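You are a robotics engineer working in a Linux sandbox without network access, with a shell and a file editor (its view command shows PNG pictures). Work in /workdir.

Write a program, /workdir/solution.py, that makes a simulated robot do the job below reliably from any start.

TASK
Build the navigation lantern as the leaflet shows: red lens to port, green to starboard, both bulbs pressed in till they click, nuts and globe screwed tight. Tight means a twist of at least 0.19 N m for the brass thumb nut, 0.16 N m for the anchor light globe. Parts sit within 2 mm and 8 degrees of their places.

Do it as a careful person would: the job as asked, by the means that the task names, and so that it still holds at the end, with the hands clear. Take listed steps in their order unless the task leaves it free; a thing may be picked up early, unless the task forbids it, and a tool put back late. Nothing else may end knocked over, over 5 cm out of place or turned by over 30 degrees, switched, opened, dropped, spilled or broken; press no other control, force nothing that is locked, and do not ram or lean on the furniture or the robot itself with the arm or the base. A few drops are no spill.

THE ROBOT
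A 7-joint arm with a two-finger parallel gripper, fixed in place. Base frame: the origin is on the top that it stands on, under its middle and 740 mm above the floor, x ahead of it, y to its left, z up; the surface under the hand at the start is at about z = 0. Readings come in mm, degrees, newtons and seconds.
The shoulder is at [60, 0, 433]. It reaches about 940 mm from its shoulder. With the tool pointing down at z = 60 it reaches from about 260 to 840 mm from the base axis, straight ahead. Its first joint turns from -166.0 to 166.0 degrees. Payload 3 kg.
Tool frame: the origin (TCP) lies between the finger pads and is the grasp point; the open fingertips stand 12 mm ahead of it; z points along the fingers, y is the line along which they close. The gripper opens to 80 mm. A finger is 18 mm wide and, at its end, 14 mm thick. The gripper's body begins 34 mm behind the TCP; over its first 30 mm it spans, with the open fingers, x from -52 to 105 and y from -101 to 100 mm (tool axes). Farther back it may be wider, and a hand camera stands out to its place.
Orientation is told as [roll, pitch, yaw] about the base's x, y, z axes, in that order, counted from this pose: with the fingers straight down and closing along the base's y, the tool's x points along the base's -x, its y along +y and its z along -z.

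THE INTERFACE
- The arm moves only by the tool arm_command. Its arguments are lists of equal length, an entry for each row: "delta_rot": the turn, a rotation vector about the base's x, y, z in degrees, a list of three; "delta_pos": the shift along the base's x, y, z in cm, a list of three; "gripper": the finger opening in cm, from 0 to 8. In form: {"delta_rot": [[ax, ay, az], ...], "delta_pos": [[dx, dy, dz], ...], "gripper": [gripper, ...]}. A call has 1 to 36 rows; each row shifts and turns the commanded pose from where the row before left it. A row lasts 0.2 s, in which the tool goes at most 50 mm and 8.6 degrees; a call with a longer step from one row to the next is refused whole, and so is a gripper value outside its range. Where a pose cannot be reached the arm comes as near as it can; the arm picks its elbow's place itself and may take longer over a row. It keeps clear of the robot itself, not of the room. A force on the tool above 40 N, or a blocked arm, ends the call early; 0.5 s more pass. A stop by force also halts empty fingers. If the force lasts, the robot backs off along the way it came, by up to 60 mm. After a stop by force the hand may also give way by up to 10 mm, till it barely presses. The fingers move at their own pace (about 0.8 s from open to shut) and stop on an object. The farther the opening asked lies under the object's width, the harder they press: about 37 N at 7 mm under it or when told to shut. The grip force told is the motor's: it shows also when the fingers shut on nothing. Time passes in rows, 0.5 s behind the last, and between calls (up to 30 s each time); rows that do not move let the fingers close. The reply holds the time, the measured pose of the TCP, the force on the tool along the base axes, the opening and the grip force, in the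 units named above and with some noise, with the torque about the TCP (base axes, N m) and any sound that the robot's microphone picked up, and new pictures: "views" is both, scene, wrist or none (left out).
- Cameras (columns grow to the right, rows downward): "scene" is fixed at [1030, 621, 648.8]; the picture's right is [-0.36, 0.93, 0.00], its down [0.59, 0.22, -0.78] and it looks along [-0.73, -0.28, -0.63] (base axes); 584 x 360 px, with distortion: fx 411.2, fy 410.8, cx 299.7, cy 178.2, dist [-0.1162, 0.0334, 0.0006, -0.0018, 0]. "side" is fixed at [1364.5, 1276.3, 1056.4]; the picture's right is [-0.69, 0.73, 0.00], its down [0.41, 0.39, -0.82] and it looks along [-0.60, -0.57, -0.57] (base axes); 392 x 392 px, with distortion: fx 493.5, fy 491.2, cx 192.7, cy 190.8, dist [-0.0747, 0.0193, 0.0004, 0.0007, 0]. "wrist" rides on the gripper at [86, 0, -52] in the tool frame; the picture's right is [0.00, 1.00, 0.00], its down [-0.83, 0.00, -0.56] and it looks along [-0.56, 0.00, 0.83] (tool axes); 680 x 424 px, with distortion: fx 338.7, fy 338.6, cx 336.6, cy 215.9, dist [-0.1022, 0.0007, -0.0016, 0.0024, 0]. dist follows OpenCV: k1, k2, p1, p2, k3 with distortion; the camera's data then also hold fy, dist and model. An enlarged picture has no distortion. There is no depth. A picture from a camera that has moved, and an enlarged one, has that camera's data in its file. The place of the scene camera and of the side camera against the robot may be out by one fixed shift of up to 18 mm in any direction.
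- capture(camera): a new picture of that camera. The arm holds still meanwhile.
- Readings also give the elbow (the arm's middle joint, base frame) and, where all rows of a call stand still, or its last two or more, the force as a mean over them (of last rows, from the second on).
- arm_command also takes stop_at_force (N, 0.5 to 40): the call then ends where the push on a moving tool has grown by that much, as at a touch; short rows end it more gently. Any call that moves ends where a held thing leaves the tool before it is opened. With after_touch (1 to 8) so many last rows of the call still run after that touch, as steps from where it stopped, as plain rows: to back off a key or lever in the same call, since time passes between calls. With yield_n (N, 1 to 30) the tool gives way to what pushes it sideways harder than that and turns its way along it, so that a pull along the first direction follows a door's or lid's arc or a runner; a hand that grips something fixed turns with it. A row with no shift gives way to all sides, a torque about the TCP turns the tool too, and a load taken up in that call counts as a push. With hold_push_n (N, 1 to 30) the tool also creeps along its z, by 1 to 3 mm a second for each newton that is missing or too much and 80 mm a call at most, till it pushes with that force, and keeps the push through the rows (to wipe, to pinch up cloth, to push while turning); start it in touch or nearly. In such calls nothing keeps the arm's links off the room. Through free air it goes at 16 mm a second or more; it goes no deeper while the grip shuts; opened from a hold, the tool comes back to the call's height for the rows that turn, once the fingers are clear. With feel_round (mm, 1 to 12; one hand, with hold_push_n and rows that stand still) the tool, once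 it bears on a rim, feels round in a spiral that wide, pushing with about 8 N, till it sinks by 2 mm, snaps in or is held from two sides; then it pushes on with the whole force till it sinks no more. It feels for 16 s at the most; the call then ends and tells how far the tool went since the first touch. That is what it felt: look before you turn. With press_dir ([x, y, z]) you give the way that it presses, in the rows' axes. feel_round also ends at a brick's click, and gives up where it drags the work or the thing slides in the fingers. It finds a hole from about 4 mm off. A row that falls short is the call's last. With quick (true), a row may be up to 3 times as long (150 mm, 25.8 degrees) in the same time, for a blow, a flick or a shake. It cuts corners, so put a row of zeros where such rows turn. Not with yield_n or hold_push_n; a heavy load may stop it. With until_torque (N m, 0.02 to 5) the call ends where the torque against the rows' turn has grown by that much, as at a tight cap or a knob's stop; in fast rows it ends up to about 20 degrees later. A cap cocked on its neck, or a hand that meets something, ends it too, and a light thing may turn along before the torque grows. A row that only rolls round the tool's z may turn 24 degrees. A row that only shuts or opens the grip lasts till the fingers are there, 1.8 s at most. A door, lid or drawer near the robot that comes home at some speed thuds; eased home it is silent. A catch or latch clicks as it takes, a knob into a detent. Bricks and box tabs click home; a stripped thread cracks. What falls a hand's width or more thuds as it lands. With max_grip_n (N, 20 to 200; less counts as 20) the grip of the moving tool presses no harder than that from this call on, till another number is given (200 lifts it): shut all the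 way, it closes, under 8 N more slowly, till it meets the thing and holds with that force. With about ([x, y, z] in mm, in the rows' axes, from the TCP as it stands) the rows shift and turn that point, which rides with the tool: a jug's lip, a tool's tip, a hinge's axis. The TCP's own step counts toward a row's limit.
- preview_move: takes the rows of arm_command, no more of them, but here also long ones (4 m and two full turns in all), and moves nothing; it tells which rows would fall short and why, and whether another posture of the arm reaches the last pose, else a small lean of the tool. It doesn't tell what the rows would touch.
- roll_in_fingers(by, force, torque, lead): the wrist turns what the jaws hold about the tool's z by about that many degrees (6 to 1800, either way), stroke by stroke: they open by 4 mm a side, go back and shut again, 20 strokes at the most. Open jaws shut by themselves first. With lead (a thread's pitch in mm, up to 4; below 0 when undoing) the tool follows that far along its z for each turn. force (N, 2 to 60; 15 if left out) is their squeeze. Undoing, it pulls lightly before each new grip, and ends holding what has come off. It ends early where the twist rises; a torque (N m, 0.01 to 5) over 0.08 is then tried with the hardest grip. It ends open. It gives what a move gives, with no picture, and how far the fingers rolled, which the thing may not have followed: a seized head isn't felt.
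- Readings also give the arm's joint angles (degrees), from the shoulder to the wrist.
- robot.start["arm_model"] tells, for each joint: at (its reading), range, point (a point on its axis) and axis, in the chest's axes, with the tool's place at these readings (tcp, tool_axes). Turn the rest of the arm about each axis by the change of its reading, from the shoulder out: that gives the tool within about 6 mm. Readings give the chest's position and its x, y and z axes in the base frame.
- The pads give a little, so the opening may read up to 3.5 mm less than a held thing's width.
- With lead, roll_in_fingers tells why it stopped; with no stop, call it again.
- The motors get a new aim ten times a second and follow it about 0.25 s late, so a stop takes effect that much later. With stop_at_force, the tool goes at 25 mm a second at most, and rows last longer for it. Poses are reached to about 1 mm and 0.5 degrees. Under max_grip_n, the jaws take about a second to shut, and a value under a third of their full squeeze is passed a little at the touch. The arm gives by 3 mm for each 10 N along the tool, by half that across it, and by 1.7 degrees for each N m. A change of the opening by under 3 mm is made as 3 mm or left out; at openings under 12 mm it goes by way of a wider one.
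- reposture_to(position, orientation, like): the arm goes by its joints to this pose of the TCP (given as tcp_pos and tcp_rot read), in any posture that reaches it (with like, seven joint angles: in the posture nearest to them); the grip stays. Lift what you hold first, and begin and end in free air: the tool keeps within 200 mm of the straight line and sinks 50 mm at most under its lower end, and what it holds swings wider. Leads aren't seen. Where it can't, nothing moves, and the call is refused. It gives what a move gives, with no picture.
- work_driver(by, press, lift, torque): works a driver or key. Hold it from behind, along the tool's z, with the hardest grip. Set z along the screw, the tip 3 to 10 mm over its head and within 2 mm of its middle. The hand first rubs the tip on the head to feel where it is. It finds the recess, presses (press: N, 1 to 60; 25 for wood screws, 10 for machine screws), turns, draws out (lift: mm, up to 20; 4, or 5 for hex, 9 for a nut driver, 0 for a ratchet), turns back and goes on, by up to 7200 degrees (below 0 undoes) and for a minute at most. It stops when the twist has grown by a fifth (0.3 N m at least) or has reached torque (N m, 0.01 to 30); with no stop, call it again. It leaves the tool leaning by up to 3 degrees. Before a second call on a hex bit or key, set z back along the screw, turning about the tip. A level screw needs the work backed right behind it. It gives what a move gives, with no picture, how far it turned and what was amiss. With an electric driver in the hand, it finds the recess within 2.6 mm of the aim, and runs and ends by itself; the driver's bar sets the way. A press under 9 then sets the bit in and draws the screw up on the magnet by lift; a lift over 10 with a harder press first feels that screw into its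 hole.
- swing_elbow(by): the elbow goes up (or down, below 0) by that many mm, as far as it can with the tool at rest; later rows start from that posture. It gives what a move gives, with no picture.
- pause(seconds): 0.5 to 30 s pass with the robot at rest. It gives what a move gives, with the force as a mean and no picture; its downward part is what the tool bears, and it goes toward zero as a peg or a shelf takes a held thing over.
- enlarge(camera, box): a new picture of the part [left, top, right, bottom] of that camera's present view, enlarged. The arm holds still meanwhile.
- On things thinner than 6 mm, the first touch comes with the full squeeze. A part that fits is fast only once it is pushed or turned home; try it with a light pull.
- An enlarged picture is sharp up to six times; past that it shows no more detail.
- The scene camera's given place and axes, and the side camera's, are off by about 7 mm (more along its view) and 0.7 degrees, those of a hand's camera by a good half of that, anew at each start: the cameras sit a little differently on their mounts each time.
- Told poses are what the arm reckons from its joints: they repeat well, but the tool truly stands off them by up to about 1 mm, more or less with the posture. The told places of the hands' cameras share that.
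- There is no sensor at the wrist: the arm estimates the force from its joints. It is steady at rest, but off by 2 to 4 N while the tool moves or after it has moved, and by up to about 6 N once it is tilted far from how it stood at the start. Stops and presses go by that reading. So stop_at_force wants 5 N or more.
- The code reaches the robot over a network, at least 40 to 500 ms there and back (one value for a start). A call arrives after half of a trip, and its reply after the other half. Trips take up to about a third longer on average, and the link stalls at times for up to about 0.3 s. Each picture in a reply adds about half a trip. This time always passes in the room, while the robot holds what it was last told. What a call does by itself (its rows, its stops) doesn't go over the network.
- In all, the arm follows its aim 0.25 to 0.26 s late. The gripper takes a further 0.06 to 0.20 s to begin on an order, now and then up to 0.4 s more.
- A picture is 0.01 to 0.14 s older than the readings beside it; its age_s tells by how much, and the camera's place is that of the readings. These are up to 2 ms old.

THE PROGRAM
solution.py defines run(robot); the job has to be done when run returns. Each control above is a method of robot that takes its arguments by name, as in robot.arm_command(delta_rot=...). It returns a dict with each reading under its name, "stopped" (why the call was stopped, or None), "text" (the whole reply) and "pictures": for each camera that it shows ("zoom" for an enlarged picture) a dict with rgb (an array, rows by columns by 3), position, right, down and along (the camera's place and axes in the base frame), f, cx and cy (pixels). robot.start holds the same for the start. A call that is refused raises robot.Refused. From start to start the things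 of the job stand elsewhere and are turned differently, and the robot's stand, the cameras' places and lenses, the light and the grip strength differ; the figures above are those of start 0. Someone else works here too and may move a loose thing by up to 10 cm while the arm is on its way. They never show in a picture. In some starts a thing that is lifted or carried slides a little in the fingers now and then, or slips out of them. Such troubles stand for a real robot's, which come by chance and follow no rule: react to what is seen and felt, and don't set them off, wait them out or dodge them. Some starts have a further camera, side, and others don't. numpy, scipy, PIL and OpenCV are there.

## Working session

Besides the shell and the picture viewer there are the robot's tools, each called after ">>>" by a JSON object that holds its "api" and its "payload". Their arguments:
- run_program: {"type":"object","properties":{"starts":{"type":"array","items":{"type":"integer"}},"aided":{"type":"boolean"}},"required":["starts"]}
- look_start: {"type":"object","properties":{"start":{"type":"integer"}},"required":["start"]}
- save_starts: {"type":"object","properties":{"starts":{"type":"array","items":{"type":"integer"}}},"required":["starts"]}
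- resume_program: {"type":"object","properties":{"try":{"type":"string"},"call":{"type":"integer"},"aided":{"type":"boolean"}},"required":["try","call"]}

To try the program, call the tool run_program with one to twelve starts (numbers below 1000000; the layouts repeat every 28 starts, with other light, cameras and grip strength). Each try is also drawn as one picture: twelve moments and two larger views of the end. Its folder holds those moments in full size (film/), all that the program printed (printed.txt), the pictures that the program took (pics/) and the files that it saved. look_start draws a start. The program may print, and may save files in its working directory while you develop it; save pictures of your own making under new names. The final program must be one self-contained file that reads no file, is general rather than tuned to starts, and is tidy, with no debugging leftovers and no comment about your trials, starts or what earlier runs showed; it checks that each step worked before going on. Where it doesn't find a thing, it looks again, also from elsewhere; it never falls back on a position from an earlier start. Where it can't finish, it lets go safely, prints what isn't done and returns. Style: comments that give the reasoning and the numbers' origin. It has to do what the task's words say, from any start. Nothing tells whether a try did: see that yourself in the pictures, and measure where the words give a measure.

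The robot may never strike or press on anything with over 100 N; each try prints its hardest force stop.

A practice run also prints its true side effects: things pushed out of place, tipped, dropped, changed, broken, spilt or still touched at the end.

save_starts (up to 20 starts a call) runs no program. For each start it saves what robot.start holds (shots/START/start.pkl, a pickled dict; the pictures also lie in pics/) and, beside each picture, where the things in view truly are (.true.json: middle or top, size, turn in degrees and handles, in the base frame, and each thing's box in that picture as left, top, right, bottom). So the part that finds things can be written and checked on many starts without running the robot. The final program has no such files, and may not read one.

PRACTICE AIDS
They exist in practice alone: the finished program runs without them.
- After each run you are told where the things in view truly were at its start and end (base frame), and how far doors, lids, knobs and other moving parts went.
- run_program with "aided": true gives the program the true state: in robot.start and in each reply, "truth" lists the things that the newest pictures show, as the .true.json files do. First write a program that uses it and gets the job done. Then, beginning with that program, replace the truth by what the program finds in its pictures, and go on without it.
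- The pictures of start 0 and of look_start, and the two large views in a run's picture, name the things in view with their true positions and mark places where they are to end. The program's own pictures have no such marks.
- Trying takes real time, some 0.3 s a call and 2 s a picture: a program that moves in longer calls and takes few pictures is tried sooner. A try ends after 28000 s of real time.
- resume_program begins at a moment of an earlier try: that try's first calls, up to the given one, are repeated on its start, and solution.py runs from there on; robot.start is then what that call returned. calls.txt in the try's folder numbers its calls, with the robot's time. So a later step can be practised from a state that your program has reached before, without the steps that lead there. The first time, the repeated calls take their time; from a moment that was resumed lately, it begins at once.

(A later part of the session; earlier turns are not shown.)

View /workdir/tmp/m.png

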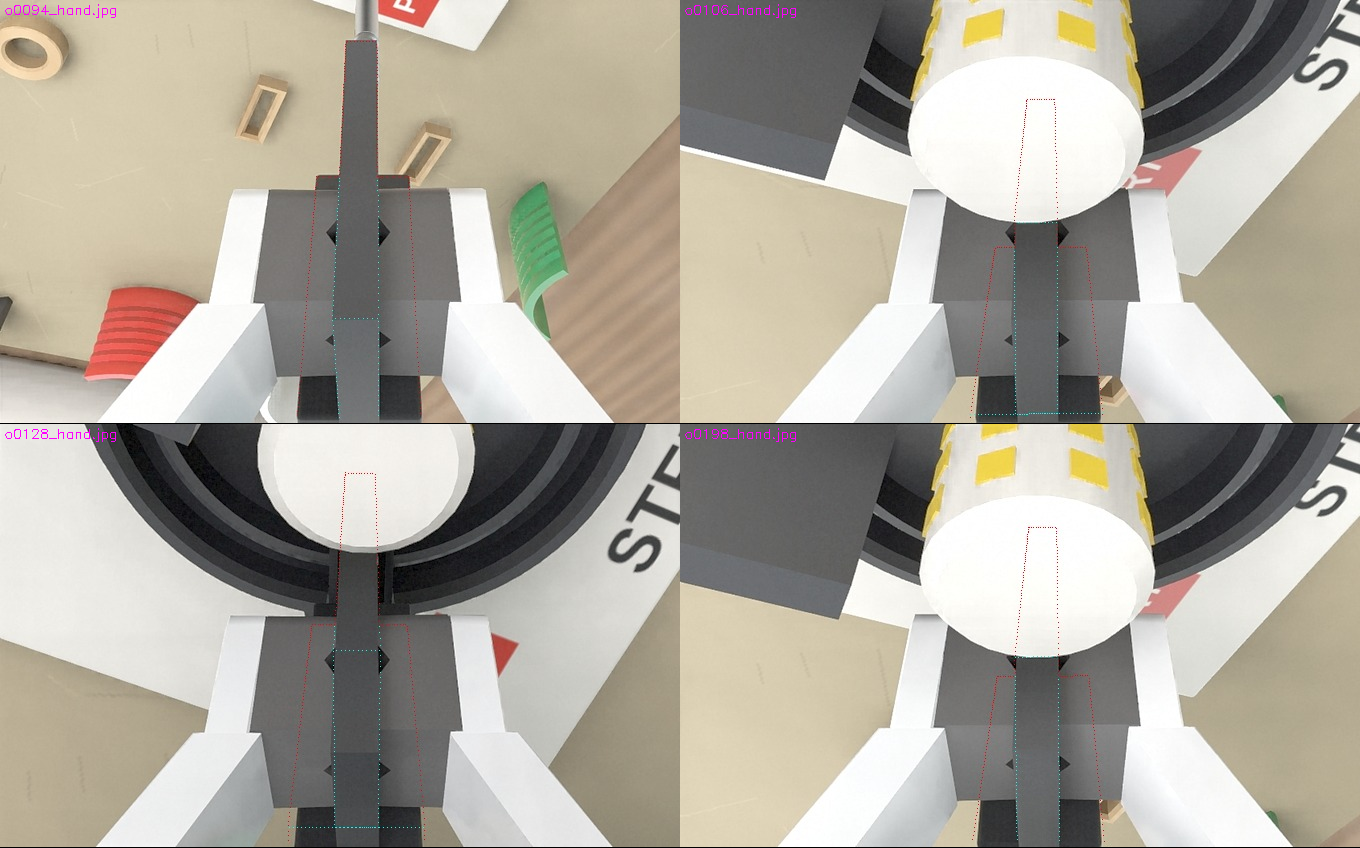

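```bash
cd /workdir; ls src; wc -l src/*.py; cat src/40_arm.py
```

```text
10_geom.py
20_fit.py
30_shapes.py
35_kinds.py
38_see.py
40_arm.py
50_plan.py
60_bench.py
70_hand.py
80_job.py
90_run.py
dev_log.py
   141 src/10_geom.py
   219 src/20_fit.py
   102 src/30_shapes.py
   110 src/35_kinds.py
   197 src/38_see.py
   159 src/40_arm.py
   349 src/50_plan.py
   358 src/60_bench.py
   307 src/70_hand.py
   266 src/80_job.py
     8 src/90_run.py
    31 src/dev_log.py
  2247 total
# ---------------------------------------------------------------------------------------------
# The arm
# ---------------------------------------------------------------------------------------------

class Trouble(Exception):
    """A step did not work; the message says what was seen or felt."""


def told_pose(reading):
    R = Rotation.from_euler("xyz", reading["tcp_rot"], degrees=True).as_matrix()
    return pose(reading["tcp_pos"], R @ FINGERS_DOWN)


class Chain:
    """The arm's joints, for many postures at once."""

    def __init__(self, start):
        model = start["arm_model"]
        chest = pose(start["chest position"], np.transpose(start["chest axes"]))
        self.at = np.array(model["at"])
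        self.low, self.high = np.transpose(model["range"])
        self.points = carry(chest, model["point"])
        self.axes = unit(np.array(model["axis"]) @ chest[:3, :3].T)
        self.tool = chest @ pose(model["tcp"], Rotation.from_matrix(
            np.transpose(model["tool_axes"])).as_matrix())
        self.cross = np.array([np.cross(np.eye(3), a) for a in self.axes])

    def forward(self, q):
        """For postures q: a point on each joint's axis, the axes, and the tool's pose."""
        a = np.radians(q - self.at)[..., None, None]
        turns = np.eye(3) + np.sin(a) * self.cross + (1 - np.cos(a)) * (self.cross @ self.cross)
        R, t = np.tile(np.eye(3), (len(q), 1, 1)), np.zeros((len(q), 3))
        points, axes = [], []
        for j in range(7):
            points.append(R @ self.points[j] + t)
            axes.append(R @ self.axes[j])
            R = R @ turns[:, j]
            t = points[-1] - R @ self.points[j]
        T = np.tile(np.eye(4), (len(q), 1, 1))
        T[:, :3, :3], T[:, :3, 3] = R, t
        return np.stack(points, 1), np.stack(axes, 1), T @ self.tool

    def solve(self, T, seed=None):
        """Elbow-up postures for tool poses T, and the degrees left to the nearest joint limit.

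        The third joint stays as in the seed, or at zero, so a pose has one posture and its path
        can be foreseen.
        """
        T = np.reshape(T, (-1, 4, 4))
        if seed is None:
            wrist = T[:, :3, 3] - 200 * T[:, :3, 2] - self.points[0]
            q = np.tile([0.0, 15, 0, 125, 0, 45, 0], (len(T), 1))
            q[:, 0] = heading(wrist.T)
            down = Rotation.from_matrix(T[:, :3, :3] @ FINGERS_DOWN).as_quat()
            q[:, 6] = q[:, 0] - 2 * np.degrees(np.arctan2(down[:, 2], down[:, 3]))
        else:
            q = np.array(np.broadcast_to(seed, (len(T), 7)))
        free, busy = [0, 1, 3, 4, 5, 6], np.arange(len(T))
        for _ in range(25):
            points, axes, now = self.forward(q[busy])
            off = Rotation.from_matrix(T[busy, :3, :3] @ now[:, :3, :3].transpose(0, 2, 1))
            # A radian counts as 300 mm, about the distance from the wrist to the fingers.
            miss = np.c_[T[busy, :3, 3] - now[:, :3, 3], 300 * off.as_rotvec()]
            far = np.linalg.norm(miss, axis=1) > 0.3
            J = np.concatenate([np.cross(axes, now[:, None, :3, 3] - points), 300 * axes], 2)
            busy, J, miss = busy[far], J[far][:, free], miss[far]
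            if not len(busy):
                break
            step = np.linalg.solve(J @ J.transpose(0, 2, 1) + 60 * np.eye(6), J @ miss[..., None])
            step = np.degrees(step[..., 0])
            q[np.ix_(busy, free)] += step / np.maximum(1, np.abs(step).max(1) / 25)[:, None]
        middle = (self.low + self.high) / 2
        q = middle + wrap(q - middle)
        # The elbow loses its leverage when nearly straight, and a forearm rolled far over would
        # flip the wrist on the way there.
        low = np.maximum(self.low, [-180, -90, -180, 35, -115, -30, -360])
        high = np.minimum(self.high, [180, 90, 180, 180, 115, 180, 360])
        room = np.minimum(q - low, high - q).min(1)
        room[busy] = -99
        return q, room


class Arm:
    """The robot's controls, in poses. Rows add to the commanded pose, so that is kept as aim."""

    def __init__(self, robot):
        self.robot = robot
        self.chain = Chain(robot.start)
        self.sounds = []
        self.note(robot.start)
        self.aim, self.opening = self.tool, self.width

    def note(self, reply):
        self.reply = reply
        if reply.get("heard"):
            self.sounds.append(reply["heard"])
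        self.short = reply.get("out of reach, approached as far as the arm can")
        self.stopped = reply["stopped"] or self.short
        self.tool, self.joints = told_pose(reply), np.array(reply["joint angles"])
        self.width, self.force = reply["width"], np.array(reply["wrist_force"])
        self.torque = np.array(reply["wrist_torque"])
        return reply

    def jump(self, T, q, splits=3):
        """Goes by the joints to pose T in posture q; a way that is refused is taken in halves."""
        angles = Rotation.from_matrix(T[:3, :3] @ FINGERS_DOWN).as_euler("xyz", degrees=True)
        try:
            self.note(self.robot.reposture_to(position=T[:3, 3].tolist(),
                                              orientation=angles.tolist(), like=q.tolist()))
        except self.robot.Refused as refusal:
            if not splits:
                raise Trouble(f"the arm can't go there: {refusal}")
            half = (self.joints + q) / 2
            return (self.jump(self.chain.forward(half[None])[2][0], half, splits - 1)
                    and self.jump(T, q, splits - 1))
        self.aim = self.tool if self.stopped else T
        return not self.stopped

    def follow(self, poses, openings=None, **options):
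        """Takes the aim through these poses, a row for each; False if the robot stopped early."""
        openings = openings or [self.opening] * len(poses)
        for k in range(0, len(poses), 36):
            steps = list(zip([self.aim] + poses[k:k + 35], poses[k:k + 36]))
            self.note(self.robot.arm_command(
                delta_pos=[((b - a)[:3, 3] / 10).tolist() for a, b in steps],
                delta_rot=[rotvec(b[:3, :3] @ a[:3, :3].T).tolist() for a, b in steps],
                gripper=[float(w) / 10 for w in openings[k:k + 36]], **options))
            self.opening = openings[k:k + 36][-1]
            self.aim = self.tool if self.stopped or "hold_push_n" in options else steps[-1][1]
            if self.stopped:
                return False
        return True

    def between(self, A, B, step):
        shift, swing = (B - A)[:3, 3], rotvec(B[:3, :3] @ A[:3, :3].T)
        n = int(max(np.linalg.norm(shift) / step, np.linalg.norm(swing) / 8)) + 1
        return [pose(A[:3, 3] + shift * k / n, turn(swing, k / n) @ A[:3, :3])
                for k in range(1, n + 1)]

    def line(self, T, step=25.0, **options):
        """Goes straight to T, by step mm a row at most."""
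        return self.follow(self.between(self.aim, T, step), **options)

    def legs(self, poses, step):
        return [T for leg in zip(poses, poses[1:]) for T in self.between(*leg, step)]

    def along(self, poses, step=35.0):
        """Goes from the first of these close poses to the last, by every second one."""
        return self.follow(self.legs(poses[:-1:2] + poses[-1:], step))

    def grip(self, opening, **options):
        return self.follow([self.aim], [np.clip(opening, 0, 80)], **options)

    def tighten(self, by, pitch, torque):
        """Screws what is between the fingers in; True if the twist rose. The fingers end open."""
        self.note(self.robot.roll_in_fingers(by=float(min(by, 1800)), lead=pitch, force=30,
                                             torque=torque))
        self.aim, self.opening = self.tool, self.width
        return any(words in (self.stopped or "") for words in ("torque asked", "too hard"))
```

```bash
cd /workdir; cat src/50_plan.py
```

```text
# ---------------------------------------------------------------------------------------------
# Room for the hand
# ---------------------------------------------------------------------------------------------

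def shell(x0, x1, y0, y1, z0, z1, step):
    """Points on a box's faces, at most step apart."""
    ticks = [np.linspace(a, b, int(np.ceil((b - a) / step)) + 1)
             for a, b in ((x0, x1), (y0, y1), (z0, z1))]
    grid = np.stack(np.meshgrid(*ticks), -1).reshape(-1, 3)
    return grid[(np.isclose(grid, [x0, y0, z0]) | np.isclose(grid, [x1, y1, z1])).any(1)]


# The hand in the tool's frame, from its data sheet and from pictures of it. A finger is given
# from its pad outward.
FINGER = np.vstack([shell(-9, 9, 0, 14, -6, 12, 4.7), shell(-9, 9, 0, 20, -16, -11, 5),
                    shell(-10, 10, 0, 26, -33, -21, 5.3)])
BODY = np.vstack([shell(-19, 19, -101, 101, -58, -34, 12), shell(-26, 26, -101, 101, -106, -70, 13),
                  shell(-52, -29, -16, 16, -81, -45, 12), shell(74, 98, -13, 13, -66, -50, 12),
                  shell(85, 109, -13, 13, -82, -64, 12), shell(30, 82, -6, 6, -90, -78, 12),
                  Shape(lathe([(45, -155), (45, -107), (44, -107), (44, -155)], n=20)).surface(16)])
LINK_RADIUS = 60.0  # the wrist's and the forearm's
# The robot's own mounting plate and base. With the margins below, the hand stays as far from
# them as the arm keeps by itself.
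STAND = Shape(block(-194, 148, -131, 217, 0, 106) + block(-100, 60, -85, 85, 0, 240)
              + moved(lathe([(0, 0), (100, 0), (100, 300), (0, 300)], n=16), pose([60, 0, 0])))


class Ground:
    """The height of what stands on the table, on a millimetre grid round the foot.

    All is taken as solid down to the table, so the way straight up is always free.
    """

    CORNER, SIZE = np.array([-520, -720]), (1440, 1000)

    def __init__(self, foot, solids):
        self.to_grid = shifted(inv(foot), -np.r_[self.CORNER, 0])
        self.bare = np.zeros(self.SIZE, np.float32)
        for triangles in solids:
            self.draw(triangles)
        self.layers = {}

    def draw(self, triangles):
        q = carry(self.to_grid, triangles)
        low = np.clip(q[..., :2].min((0, 1)) - 1, 0, self.SIZE[::-1]).astype(int)
        high = np.clip(q[..., :2].max((0, 1)) + 2, 0, self.SIZE[::-1]).astype(int)
        patch = self.bare[low[1]:high[1], low[0]:high[0]]
        if patch.size:
            new, tops = np.zeros_like(patch), triangles[..., 2].max(1)
            corners = np.round((q[..., :2] - low) * 8).astype(np.int32)
            for k in np.argsort(tops):
                cv2.fillConvexPoly(new, corners[k], float(tops[k]), shift=3)
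            np.maximum(patch, new, out=patch)

    def with_more(self, triangles):
        other = copy.copy(self)
        other.bare, other.layers = self.bare.copy(), {}
        other.draw(triangles)
        return other

    def height(self, points, margin):
        """The highest thing within margin mm of each point, measured level."""
        cell = max(1, margin // 6)
        if margin not in self.layers:
            coarse = cv2.dilate(self.bare, np.ones((cell, cell)), anchor=(0, 0))[::cell, ::cell]
            self.layers[margin] = cv2.dilate(coarse, disc(margin // cell))
        layer, A = self.layers[margin], self.to_grid.astype(points.dtype)
        u, v = (((points @ A[i, :3] + A[i, 3] + 0.5) / cell).astype(np.int32) for i in (0, 1))
        return layer[v.clip(0, layer.shape[0] - 1), u.clip(0, layer.shape[1] - 1)]

    def gap(self, T, points, margin):
        """For tool poses T, the least height of these points of the tool over the ground."""
        T = T.astype(np.float32)
        p = points.astype(np.float32) @ T[:, :3, :3].transpose(0, 2, 1) + T[:, None, :3, 3]
        return (p[..., 2] - self.height(p, margin)).min(1)

    def finger_gap(self, T, opening, margin):
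        half = np.broadcast_to(opening, len(T))[:, None] / 2 * T[:, :3, 1]
        gaps = []
        for side in (1, -1):
            U = T.copy()
            U[:, :3, 3] += side * half
            gaps.append(self.gap(U, FINGER * (1, side, 1), margin))
        return np.minimum(*gaps)

    def link_gap(self, chain, q):
        """The same for the links, as balls from behind the hand to half way up the forearm."""
        points, _, T = chain.forward(q)
        balls = [T[:, :3, 3] - 195 * T[:, :3, 2]]
        balls += [points[:, 4] + s * (points[:, 3] - points[:, 4]) for s in (0, 0.2, 0.4, 0.6)]
        p = np.stack(balls, 1)
        return np.min([p[..., 2] - self.height(p, int(r * LINK_RADIUS)) - h * LINK_RADIUS
                       for r, h in ((0.5, 1.0), (0.8, 0.87), (1.0, 0.6))], 0).min(1)


TALLEST = BOARD_TOP + 57  # the globe's top, as it stands on the board
HOVER = 60.0  # the hand comes straight down from this high, and looks first
NEAR_BASE = 185.0  # nearer to the first axis than this, the open fingers may meet the base
TIP_GAP = 1.2  # between the fingertips and the board: what the arm and the camera err in height


def raised(T, by):
    T = np.array(T)
    T[..., 2, 3] += by
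    return T


def tilt_cost(T):
    tilt = np.degrees(np.arccos(np.clip(-T[..., 2, 2], -1, 1)))
    return np.where(tilt < 72, tilt / 30 + (tilt / 40) ** 2, np.inf)


def rate(chain, ground, T, opening, wanted=True):
    """A cost for each tool pose, infinite where it is out of reach or touches; and its posture."""
    cost, q = np.full(len(T), np.inf), np.zeros((len(T), 7))
    opening = np.broadcast_to(opening, len(T))
    k = np.flatnonzero((tilt_cost(T) < np.inf) & wanted)
    k = k[ground.gap(T[k], BODY[::9], 7) > 3]
    k = k[ground.finger_gap(T[k], opening[k], 2) > 0.9]
    k = k[ground.gap(T[k], BODY, 7) > 3]
    if len(k):
        q[k], room = chain.solve(T[k])
        room = np.minimum(room, chain.solve(raised(T[k], 15), q[k])[1] + 1)
        good = (room > 2) & (ground.link_gap(chain, q[k]) > 3)
        k, room = k[good], room[good]
        cost[k] = (np.maximum(0, 12 - room) / 4 + (ground.finger_gap(T[k], opening[k], 4) < 0.9)
                   + (ground.gap(T[k], BODY, 14) < 8) + tilt_cost(T[k]))
    return cost, q


def way_is_free(chain, ground, q0, q1, opening, load):
    """Whether the hand, and the points of a load in it, pass well clear from posture q0 to q1."""
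    q = np.linspace(q0, q1, int(np.abs(q1 - q0).max() / 1.5) + 3)
    T = chain.forward(q)[2]
    gaps = [ground.finger_gap(T, opening, 14), ground.gap(T, BODY, 14), ground.link_gap(chain, q)]
    # A loose part may have been put anywhere since it was seen: keep over the tallest.
    lowest = FINGER
    if load is not None:
        gaps.append(ground.gap(T, load, 14))
        lowest = np.vstack([FINGER, load])
    return np.min(gaps) > 10 and (T[:, 2, :3] @ lowest.T + T[:, 2, 3:]).min() > TALLEST


def column(chain, T, q):
    """The poses above T, 15 mm apart, as high as the arm reaches; and their postures.

    Near the robot the hand draws away from its base once it is over the loose parts. Where the
    elbow can't fold or stretch enough, the hand leans by as little as will do.
    """
    out = (T[:3, 3] - chain.points[0]) * (1, 1, 0)
    rise = np.arange(15, 460, 15)
    away = np.minimum(rise, T[2, 3] + rise - TALLEST - 15).clip(0, max(0, NEAR_BASE - np.linalg.norm(out)))
    places = T[:3, 3] + rise[:, None] * Z + away[:, None] * unit(out)
    turns = [turn(unit(np.cross(Z, out)), lean) @ T[:3, :3]
             for lean in (0, 5, -5, 10, -10, 15, -15, 20, -20)]
    poses = np.array([[pose(p, R) for R in turns] for p in places])
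    # In rows the arm swings its elbow as it needs, so either its posture or the plain one will do.
    (kept, room), (plain, plain_room) = chain.solve(poses, q), chain.solve(poses)
    postures = np.where(room[:, None] > 1, kept, plain).reshape(len(poses), -1, 7)
    good = np.maximum(room, plain_room).reshape(len(poses), -1) > 1
    level = np.arange(np.argmin(np.r_[good.any(1), False]))
    lean = good.argmax(1)[level]
    return [T, *poses[level, lean]], [q, *postures[level, lean]]


def above(chain, T, q, rise):
    """The pose of that column which is at least so high above T, and its posture."""
    poses, postures = column(chain, T, q)
    k = min(int(np.ceil(rise / 15)), len(poses) - 1)
    return poses[k], postures[k]


def find_way(chain, ground, ends, postures, opening, load):
    """The lowest free way between two poses: straight up, across by the joints, straight down.

    Gives the poses on the way up, the posture in which to arrive, and the poses on the way down.
    """
    (up, leave), (down, arrive) = (column(chain, T, q) for T, q in zip(ends, postures))
    for i, j in sorted(itertools.product(range(len(up)), range(len(down))), key=sum):
        step = up[i][2, 3] - down[j][2, 3]
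        if abs(step) < 8 or (i == 0 or j == len(down) - 1) and step > 0 or (
                j == 0 or i == len(up) - 1) and step < 0:
            if way_is_free(chain, ground, leave[i], arrive[j], opening, load):
                return up[:i + 1], arrive[j], down[j::-1]
    raise Trouble("no free way to the next pose")


# ---------------------------------------------------------------------------------------------
# Choosing a grasp
# ---------------------------------------------------------------------------------------------

# reach is the tool's pose in the part's frame as the fingers come down, and grasp the same once
# they have shut and squared the part. target is the part's pose at the end. A carry that is not
# final only sets the part down where, or how, it can be taken better.
Carry = namedtuple("Carry", "cost reach grasp opening width touch pick_q final target put put_q",
                   defaults=(None, None, None))


def release_for(width):
    return np.clip(width + 8, 12, 80)


def variants(square, awkward):
    """Ways to depart from square grasps: for each its grasp's index, a turn and a shift.

    Awkward ones stand off square, so that the part turns as the fingers shut, or hold back, so
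    that only the pads' ends take it.
    """
    k, closing, none = np.arange(len(square)), square[:, :3, 1], np.zeros((len(square), 3))
    # Where a part lies at a slant, only level fingers get down to its lower edge.
    slant = (abs(closing[:, 2]) > 0.07) & (abs(closing[:, 2]) < 0.35)
    level = np.degrees(np.cross(closing, unit(closing * (1, 1, 0))))
    ways = [(k, none, none), (k[slant], level[slant], none[slant])]
    if awkward:
        ways += [(k, none + side * a * Z, none) for a in (7, 15, 30, 45) for side in (-1, 1)]
        ways += [(k, none, by * np.cross(closing, Z)) for by in (-7, -4, 4, 7)]
    return map(np.concatenate, zip(*ways))


def list_picks(chain, ground, kind, T, awkward=False):
    """The grasps that are possible on a part at T, as carries without a target, best first."""
    k = np.flatnonzero(tilt_cost(T @ kind.grasps) < np.inf)
    i, swing, shift = variants(T @ kind.grasps[k], awkward)
    k, off, back = k[i], np.linalg.norm(swing, axis=1), np.linalg.norm(shift, axis=1)
    square = T @ kind.grasps[k]
    square[:, :3, 3] += shift
    tools = square.copy()
    tools[:, :3, :3] = turn(swing) @ square[:, :3, :3]
    # 6 mm a side allow for what the camera and the arm err; 3 mm where that doesn't fit.
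    crowded = ground.with_more(carry(T, kind.shape.triangles))
    span = kind.widths[k] + np.sin(np.radians(off)) * np.where(kind.widths[k] < 10, 18, 12)
    wide, narrow = (np.clip(span + 2 * gap, 12, 80) for gap in (6, 3))
    wide_gap, narrow_gap = (crowded.finger_gap(tools, w, 2) for w in (wide, narrow))
    tight = wide_gap < np.minimum(narrow_gap - 2, 0)
    opening = np.where(tight, narrow, wide)
    # On a low part the hand stays up by as much as its fingertips need.
    lift = np.maximum(0, TIP_GAP - np.where(tight, narrow_gap, wide_gap))
    cost, q = rate(chain, crowded, raised(tools, lift), opening, lift < 15)
    cost += kind.costs[k] + lift / 4 + off / 8 + back / 3 + 2 * tight
    final = kind.final[k] & (lift < 3) & (off + back == 0)
    good = cost < np.inf
    width, square, tools, opening, lift, cost, q, final = (
        v[good] for v in (kind.widths[k], square, tools, opening, lift, cost, q, final))
    # On a very low one the fingertips go down till they touch.
    touch = (lift > 0) & (kind.bite(inv(T) @ raised(tools, lift))[1] < 4)
    reach, grasp = (inv(T) @ raised(t, lift - TIP_GAP * touch) for t in (tools, square))
    sides, bite = kind.bite(reach)
    good = bite > (3.5 if kind.turned and not awkward else 1.2)
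    good &= (sides.max(0) < opening / 2 - 1.5) & (abs(kind.bite(grasp)[0].sum(0) - width) < 2)
    good &= ground.finger_gap(raised(tools, lift), width, 1) > 0.5
    cost += np.maximum(0, 6 - bite) / 2 + touch
    return [Carry(cost[i], reach[i], grasp[i], opening[i], width[i], touch[i], q[i], final[i])
            for i in np.argsort(cost) if good[i]]


def list_puts(chain, ground, picks, targets_for):
    """The carries that take one of these picks to one of its targets, best first."""
    found, best = [], np.inf
    for pick in picks:
        if pick.cost > best:
            continue
        targets, extra = targets_for(pick)
        # What is laid on its side needs no squaring: it can be let go just as it was taken.
        upright = targets[0, 2, 2] > 0.9
        tools = targets @ (pick.grasp if upright else pick.reach)
        # The part is lowered till it touches, so the fingertips may stay a little higher.
        tools = raised(tools, 0 if pick.final else 2 * TIP_GAP)
        cost, q = rate(chain, ground, tools, release_for(pick.width))
        cost += pick.cost + extra + np.abs(q - pick.pick_q).max(1) / 200
        found += [pick._replace(cost=cost[i], target=targets[i], put=tools[i], put_q=q[i])
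                  for i in np.flatnonzero(cost < np.inf)]
        best = min(best, cost.min())
    return sorted(found, key=lambda c: c.cost)


def varied(carries, count):
    """The first few carries whose targets differ clearly from each other."""
    kept = []
    for c in carries:
        gaps = (untwist(inv(c.target) @ k.target) for k in kept)
        if all(np.linalg.norm(g[:3]) > 90 or np.linalg.norm(g[3:]) > 50 for g in gaps):
            kept.append(c)
            yield c
        if len(kept) == count:
            return


def free_spots(chain, ground, foot, near):
    """Clear places on the board within easy reach, and a cost for each."""
    x, y = np.meshgrid(np.arange(BOARD[0] + 40, BOARD[1] - 39, 10),
                       np.arange(BOARD[2] + 40, BOARD[3] - 39, 10))
    p = carry(foot, np.c_[x.ravel(), y.ravel(), np.full(x.size, BOARD_TOP)])
    level = foot[2, 3] + BOARD_TOP + 1
    reach = np.linalg.norm((p - chain.points[0])[:, :2], axis=1)
    p = p[(ground.height(p, 42) < level) & (reach > 320) & (reach < 730)]
    cost = (np.linalg.norm(p - near, axis=1) / 300 + (ground.height(p, 60) > level)
            + (ground.height(p, 130) > 90))
    keep = []
    for i in np.argsort(cost):
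        if not keep or np.linalg.norm(p[keep] - p[i], axis=1).min() > 35:
            keep.append(i)
    return p[keep], cost[keep]


def set_downs(chain, ground, kind, picks, rest, spots, spot_cost):
    """The carries that leave the part on a free spot, resting in the given way."""
    yaws = range(0, 360, 20)
    targets = np.array([kind.resting(rest, *p, yaw) for p in spots for yaw in yaws])

    def targets_for(pick):
        # A round part lies on any side: take the one that faces away from the hand.
        roll = -heading(pick.grasp[:3, 2]) if kind.turned and rest else 0
        return targets @ pose(R=turn(Z, roll)), np.repeat(spot_cost, len(yaws))

    least = [p.cost + tilt_cost(targets_for(p)[0][0] @ p.grasp) for p in picks]
    usable = [picks[i]._replace(final=False) for i in np.argsort(least) if least[i] < np.inf]
    return list_puts(chain, ground, usable[:12], targets_for)


def tumbles(chain, ground, kind, pick, spots, spot_cost):
    """For a part so held that it can't be set down squarely: the carries that lower it till it
    touches, and leave it to settle. Nearly upright is best; else it should lie as low as it can.
    """
    turns = [turn(Z, yaw) @ turn([roll, lean, 0]) @ FINGERS_DOWN @ pick.grasp[:3, :3].T
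             for yaw in range(0, 360, 45) for lean in range(-60, 61, 20) for roll in (-30, 0, 30)]
    targets = np.array([kind.standing(R, *p) for p in spots[:4] for R in turns])
    cost = (targets[:, 2, :3] @ kind.shape.middle + targets[:, 2, 3]) / 4 - 8 * targets[:, 2, 2]
    cost += np.repeat(spot_cost[:4], len(turns))
    return list_puts(chain, ground, [pick._replace(final=False)], lambda _: (targets, cost))


def choose_carry(chain, ground, foot, kind, T, seats, picks=None, stops=3):
    """The next carry on the way from pose T to one of the seats, with that many stops at most."""
    picks = list_picks(chain, ground, kind, T) if picks is None else picks
    if kind.rest_of(T) == 0:
        direct = list_puts(chain, ground, [p for p in picks if p.final], lambda pick: (seats, 0))
        if direct:
            return direct[0]
    if not stops or not picks:
        return None
    spots, spot_cost = free_spots(chain, ground, foot, carry(T, kind.shape.middle))
    # Upright at once if it can be done; else onto a side first, where it can be stood up.
    sides = [r for r, R in enumerate(kind.rests) if abs(R[2, 2]) < 0.5]
    for left in range(stops if len(spots) else 0):
        for rest in sides if left else [0]:
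            for option in varied(set_downs(chain, ground, kind, picks, rest, spots, spot_cost), 6):
                if choose_carry(chain, ground, foot, kind, option.target, seats, stops=left):
                    return option
    return None
```

```bash
cd /workdir; cat src/70_hand.py
```

```text
# ---------------------------------------------------------------------------------------------
# Taking parts, carrying them and putting them in
# ---------------------------------------------------------------------------------------------

GRIP = 30  # N: enough to push a part home, and short of the full squeeze
TOUCH = 8  # N: twice what the force reading errs while the arm moves


def apart(A, B, point=(0, 0, 0)):
    """How far two poses carry a point apart, and by how many degrees they differ."""
    return np.linalg.norm(carry(A, point) - carry(B, point)), np.linalg.norm(rotvec(inv(A) @ B))


def near(A, B, mm, degrees, point=(0, 0, 0)):
    return np.less(apart(A, B, point), (mm, degrees)).all()


class Hand(Bench):
    """Moves parts. held is the part in the fingers, with its pose in the tool's frame as last
    seen; gripped is that pose as it was taken, or where it has slid to since.

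    A planner takes the ground, a kind, its pose and the possible picks, and gives a carry or None.
    """

    def __init__(self, robot):
        super().__init__(robot)
        self.held, self.gripped, self.held_width = None, None, 0.0

    def toward(self, seats):
        return lambda ground, kind, T, picks: choose_carry(self.chain, ground, self.foot, kind, T,
                                                           seats, picks)

    def away_from(self, point, distance):
        def planner(ground, kind, T, picks):
            spots, cost = free_spots(self.chain, ground, self.foot, carry(T, kind.shape.middle))
            cost = cost + 10 * (np.linalg.norm((spots - point)[:, :2], axis=1) < distance)
            return next((option for rest in range(len(kind.rests)) for option in
                         set_downs(self.chain, ground, kind, picks, rest, spots, cost)), None)
        return planner

    def anyhow(self, ground, kind, T, picks):
        spots = free_spots(self.chain, ground, self.foot, carry(T, kind.shape.middle))
        return next(iter(tumbles(self.chain, ground, kind, picks[0], *spots)), None)

    def plan(self, part, planner, without=()):
        """A carry for a loose part, by a square grasp if there is one, and not one that failed."""
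        ground = self.ground([part, *without])
        for awkward in (False, True):
            picks = [p for p in list_picks(self.chain, ground, part.kind, part.T, awkward)
                     if not any(near(part.T @ p.reach, T, 8, 10) for T in self.failed)]
            plan = picks and planner(ground, part.kind, part.T, picks)
            if plan:
                return plan
        return None

    def rise(self, by=HOVER):
        """Goes straight up, or as far as the arm can."""
        arm = self.arm
        if not (arm.along(column(self.chain, arm.aim, arm.joints)[0][:int(by / 15) + 1], 20)
                or arm.short):
            raise Trouble(f"stopped on the way up: {arm.stopped}")

    def sink(self, T, q, slow, force=TOUCH):
        """Comes straight down to T, slowly for the last few mm; False if it touched on the way."""
        arm = self.arm
        way = [U for U in column(self.chain, T, q)[0][:0:-1]
               if T[2, 3] + slow < U[2, 3] < arm.aim[2, 3] - 5]
        # The arm stops a quarter of a second late: at 1.5 mm a row that adds only 6 N.
        poses = arm.legs([arm.aim, *way, raised(T, slow)], 5) + arm.between(raised(T, slow), T, 1.5)
        return arm.follow(poses, stop_at_force=force)

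    def approach(self, part, planner, plan):
        """Brings the hand over a part and looks again; gives the part and the carry for it."""
        kind = part.kind
        for _ in range(4):
            self.failed.append(part.T @ plan.reach)
            self.travel(*above(self.chain, self.failed[-1], plan.pick_q, HOVER), self.ground())
            self.failed.pop()
            self.open_wide()
            former, self.lost = part, part.middle()
            found = self.notice(self.look(around(former.middle(), kind.shape.radius + 25)), former)
            if former in self.loose:
                return former, plan
            found = [p for p in found if p.kind is kind]
            if not found:
                break
            part = min(found, key=lambda p: np.linalg.norm(p.middle() - former.middle()))
            if kind.turned:
                part.T = part.T @ pose(R=turn(Z, heading((inv(part.T) @ former.T)[:3, 0])))
            if near(part.T, former.T, 3, 6, kind.shape.middle):
                return part, plan
            part.T = kind.levelled(part.T)
            plan = self.plan(part, planner)
            if plan is None:
                break
        raise Trouble(f"the {kind.name} is no longer as it was seen")

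    def grasp(self, part, plan):
        """Comes down on a part from above, and shuts the fingers on it."""
        arm, reach = self.arm, part.T @ plan.reach
        arm.grip(plan.opening)
        self.sink(raised(reach, -1.5 * plan.touch), plan.pick_q, 6 if plan.touch else 1)
        if arm.tool[2, 3] - reach[2, 3] > 3 or arm.short:
            raise Trouble(f"the hand was stopped on its way down to the {part.kind.name}")
        arm.grip(0, max_grip_n=GRIP)
        if abs(arm.width - plan.width) > 3:
            arm.grip(plan.opening)
            raise Trouble(f"the fingers did not shut on the {part.kind.name}")
        # The pads centre the part and square it, but along them it stays where it stood.
        missed = untwist(inv(reach) @ arm.tool) * (1, 0, 1, 0, 1, 0)
        self.gripped, self.held_width = inv(plan.grasp @ twist(missed)), arm.width
        self.held = Part(part.kind, self.gripped)

    def take(self, part, planner, plan):
        """Grips a loose part and lifts it; gives the carry."""
        part, plan = self.approach(part, planner, plan)
        self.failed.append(part.T @ plan.reach)
        self.grasp(part, plan)
        self.failed.pop()
        self.loose.remove(part)
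        self.lost = None
        self.rise()
        return plan

    def holding(self):
        return self.held is not None and self.arm.width > max(2, 0.6 * self.held_width)

    def still_held(self):
        if not self.holding():
            raise Trouble(f"the {self.held.kind.name} has left the fingers")

    def inspect(self):
        """Measures how the held part sits in the fingers."""
        self.still_held()
        shape = self.held.kind.shape
        view = self.look(around(carry(self.arm.tool @ self.held.T, shape.middle), shape.radius + 5))

        def fit(start, spread, reach):
            sighting = self.sighting(view, shape, lambda x: view.nearer(
                view.tool @ twist(x[:6]) @ start, shape, x[6]), self.lantern())
            x = settle([sighting], spread, reach)
            return twist(x[:6]) @ start, sighting.support * min(1, sighting.seen / 60)

        # One picture tells little of depth, so the part is taken to be within about half a
        # millimetre of where it was gripped, unless it is clearly seen to have slid or swung.
        T, support = fit(self.gripped, [0.7, 0.7, 0.4, 0.5, 1, 1.5, 1.5], 3)
        if support < 0.8 or not near(T, self.gripped, 1.8, 2.5, shape.middle):
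            down = -view.tool[2, :3] * (1, 0, 1)
            starts = [pose(down * by, turn(Y, swing)) @ self.gripped for by in (0, 4, 8)
                      for swing in range(-24, 25, 12) if support < 0.8]
            fits = [fit(start, [2, 0.7, 3, 1, 5, 3, 1], 4) for start in [self.gripped, *starts]]
            slid = max(fits, key=lambda f: f[1] + 0.12 * (f is fits[0]))
            if slid[1] > max(0.7, support - 0.05):
                T, support = slid
                self.gripped = T
        if support > 0.55:
            self.held.T = T
        return support

    def replan(self, planner):
        """A carry for the held part as it sits in the fingers now."""
        kind, grasp = self.held.kind, inv(self.held.T)
        final = kind.fits(grasp, self.held_width)
        pick = Carry(0, grasp, grasp, 0, self.held_width, False, self.arm.joints, final)
        state = self.ground(), kind, self.arm.aim @ self.held.T, [pick]
        plan = planner(*state) or self.away_from(self.foot[:3, 3], 0)(*state) or self.anyhow(*state)
        if plan is None:
            raise Trouble(f"no place to put the {kind.name} down")
        return plan

    def bring(self, planner, plan):
        """Carries the held part over its target; gives the carry as it stands by then."""
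        kind, ground = self.held.kind, self.ground()
        self.inspect()
        for _ in range(4):
            if plan is None or not near(inv(plan.grasp), self.held.T, 4, 6):
                plan = self.replan(planner)
            # Its lower end stays 14 mm over all that is near its way down.
            cloud = carry(plan.target, kind.cloud)
            rise = ground.height(cloud, 14).max() + 14 - cloud[:, 2].min()
            self.travel(*above(self.chain, plan.put, plan.put_q, max(rise, 30)), ground,
                        carry(self.held.T, kind.cloud[::4]))
            self.inspect()
            if near(inv(plan.grasp), self.held.T, 4, 6):
                return plan
        raise Trouble(f"the {kind.name} keeps sliding in the fingers")

    def let_go(self):
        self.arm.grip(release_for(self.held_width))
        self.held = None

    def set_down(self, plan):
        """Lowers the held part till it touches the board, and leaves it there."""
        arm, kind = self.arm, self.held.kind
        upright = plan.target[2, 2] > 0.9
        tool = plan.target @ inv(self.held.T) if upright else raised(plan.put, -2 * TIP_GAP)
        self.sink(raised(tool, -4), plan.put_q, 9, 6)
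        self.still_held()
        if arm.tool[2, 3] - tool[2, 3] > 5:
            raise Trouble(f"the {kind.name} met something above the board")
        self.let_go()
        self.loose.append(Part(kind, plan.target))
        self.rise()

    def make_room(self, part, planner):
        """Sets aside the neighbour that keeps the hand from a part, the tallest first."""
        others = [p for p in self.loose if 0 < np.linalg.norm(p.middle() - part.middle()) < 230]
        others.sort(key=lambda p: -p.middle()[2])
        aside = self.away_from(part.middle(), 230)
        for other in others if self.plan(part, planner, others) else []:
            plan = self.plan(other, aside)
            if plan and (other is others[-1] or self.plan(part, planner, [other])):
                return self.set_down(self.bring(aside, self.take(other, aside, plan)))
        self.failed.append(pose(part.middle()))
        raise Trouble(f"the hand can't get at the {part.kind.name}")

    def fetch(self, kind, seats):
        """Brings a part of this kind over one of the seats, held so that it can go in."""
        planner = self.toward(seats)
        for _ in range(9):
            part = self.find(kind)
            if kind in LENSES:
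                self.tell_top(part)
            plan = self.plan(part, planner)
            if plan is None:
                self.make_room(part, planner)
                continue
            plan = self.bring(planner, self.take(part, planner, plan))
            if plan.final:
                return plan
            self.set_down(plan)
        raise Trouble(f"the {kind.name} never came to stand where it can be taken")

    def steer(self, T):
        """Comes down to T till the arm reads it within 0.3 mm sideways; gives the aim's offset.

        The joints stick a little, and come to rest otherwise after each small move up and down.
        """
        arm, offset = self.arm, np.zeros(3)
        for _ in range(4):
            miss = (arm.tool - T)[:3, 3] * (1, 1, 0)
            if np.linalg.norm(miss) < 0.3:
                break
            offset -= 0.5 * miss
            arm.follow([shifted(T, offset + 4 * Z), shifted(T, offset + 2 * Z), shifted(T, offset)])
        return offset

    def lower(self, tool, entry, home, feel):
        """Comes down toward a pose, feeling round where it meets the rim; True if it got in."""
        arm, felt = self.arm, not feel
        over = raised(tool, entry + 3)
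        if arm.line(over, 5, stop_at_force=TOUCH):
            arm.line(shifted(tool, self.steer(over) - 3 * Z), 1.5, stop_at_force=TOUCH)
        for _ in range(3):
            self.still_held()
            height = arm.tool[2, 3] - tool[2, 3]
            if height < home and felt or height > entry + 4:
                break
            arm.follow([arm.aim] * 2, hold_push_n=TOUCH, feel_round=2.5)
            felt = felt or "sank" in (arm.stopped or "")
            if arm.tool[2, 3] - tool[2, 3] > max(home, height - 1.5):
                break
        return felt and arm.tool[2, 3] - tool[2, 3] < home

    def put_in(self, plan, entry, home, feel=False):
        """Lowers the held part into its seat; gives the tool's pose for the part fully home.

        The part meets the seat's rim entry mm above that pose, and is in when under home mm.
        With feel, it has to be felt held from the sides as well.
        """
        arm, kind, top, aside = self.arm, self.held.kind, self.arm.aim[2, 3], np.zeros(3)
        bottom = kind.shape.corners[kind.shape.corners[:, 2] < 0.1]
        for _ in range(5):
            foot = self.foot_in(self.look(), [(kind.shape, arm.tool @ self.held.T)])
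            seat = foot @ inv(self.foot) @ plan.target
            tool = shifted(seat @ inv(self.held.T), aside)
            arm.line(raised(tool, top - tool[2, 3]))
            got_in = self.lower(tool, entry, home, feel)
            # With one end on the rim a part swings in the fingers and the hand sinks all the same.
            self.inspect()
            T = arm.tool @ self.held.T
            if got_in and carry(inv(seat) @ T, bottom)[:, 2].max() < home + 1.5:
                return raised(arm.tool, (seat - T)[2, 3])
            # It leans away from the end that is caught, and that is the way it has to go.
            lean = T[:3, 2] * (1, 1, 0)
            aside += 0.7 * unit(lean) * (np.linalg.norm(lean) > 0.03)
            arm.line(raised(arm.aim, top - arm.aim[2, 3]), 10)
            self.inspect()
        raise Trouble(f"the {kind.name} does not go into its place")

    def recover(self):
        """After a trouble: frees the hand, and sets down what it still holds."""
        arm = self.arm
        if self.held and not self.holding():
            self.held, self.lost = None, np.r_[arm.tool[:2, 3], 20]
        if not self.held and arm.opening == 0:
            arm.grip(release_for(arm.width))
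        if arm.aim[2, 3] < STUD_TOP + HOVER:
            self.rise()
        if self.held:
            self.notice(self.look(), hiding=[(self.held.kind.shape, arm.tool @ self.held.T)])
            aside = self.away_from(arm.tool[:3, 3], 50)
            self.set_down(self.bring(aside, None))

    def withdraw(self):
        self.recover()
        self.rise(150)
```

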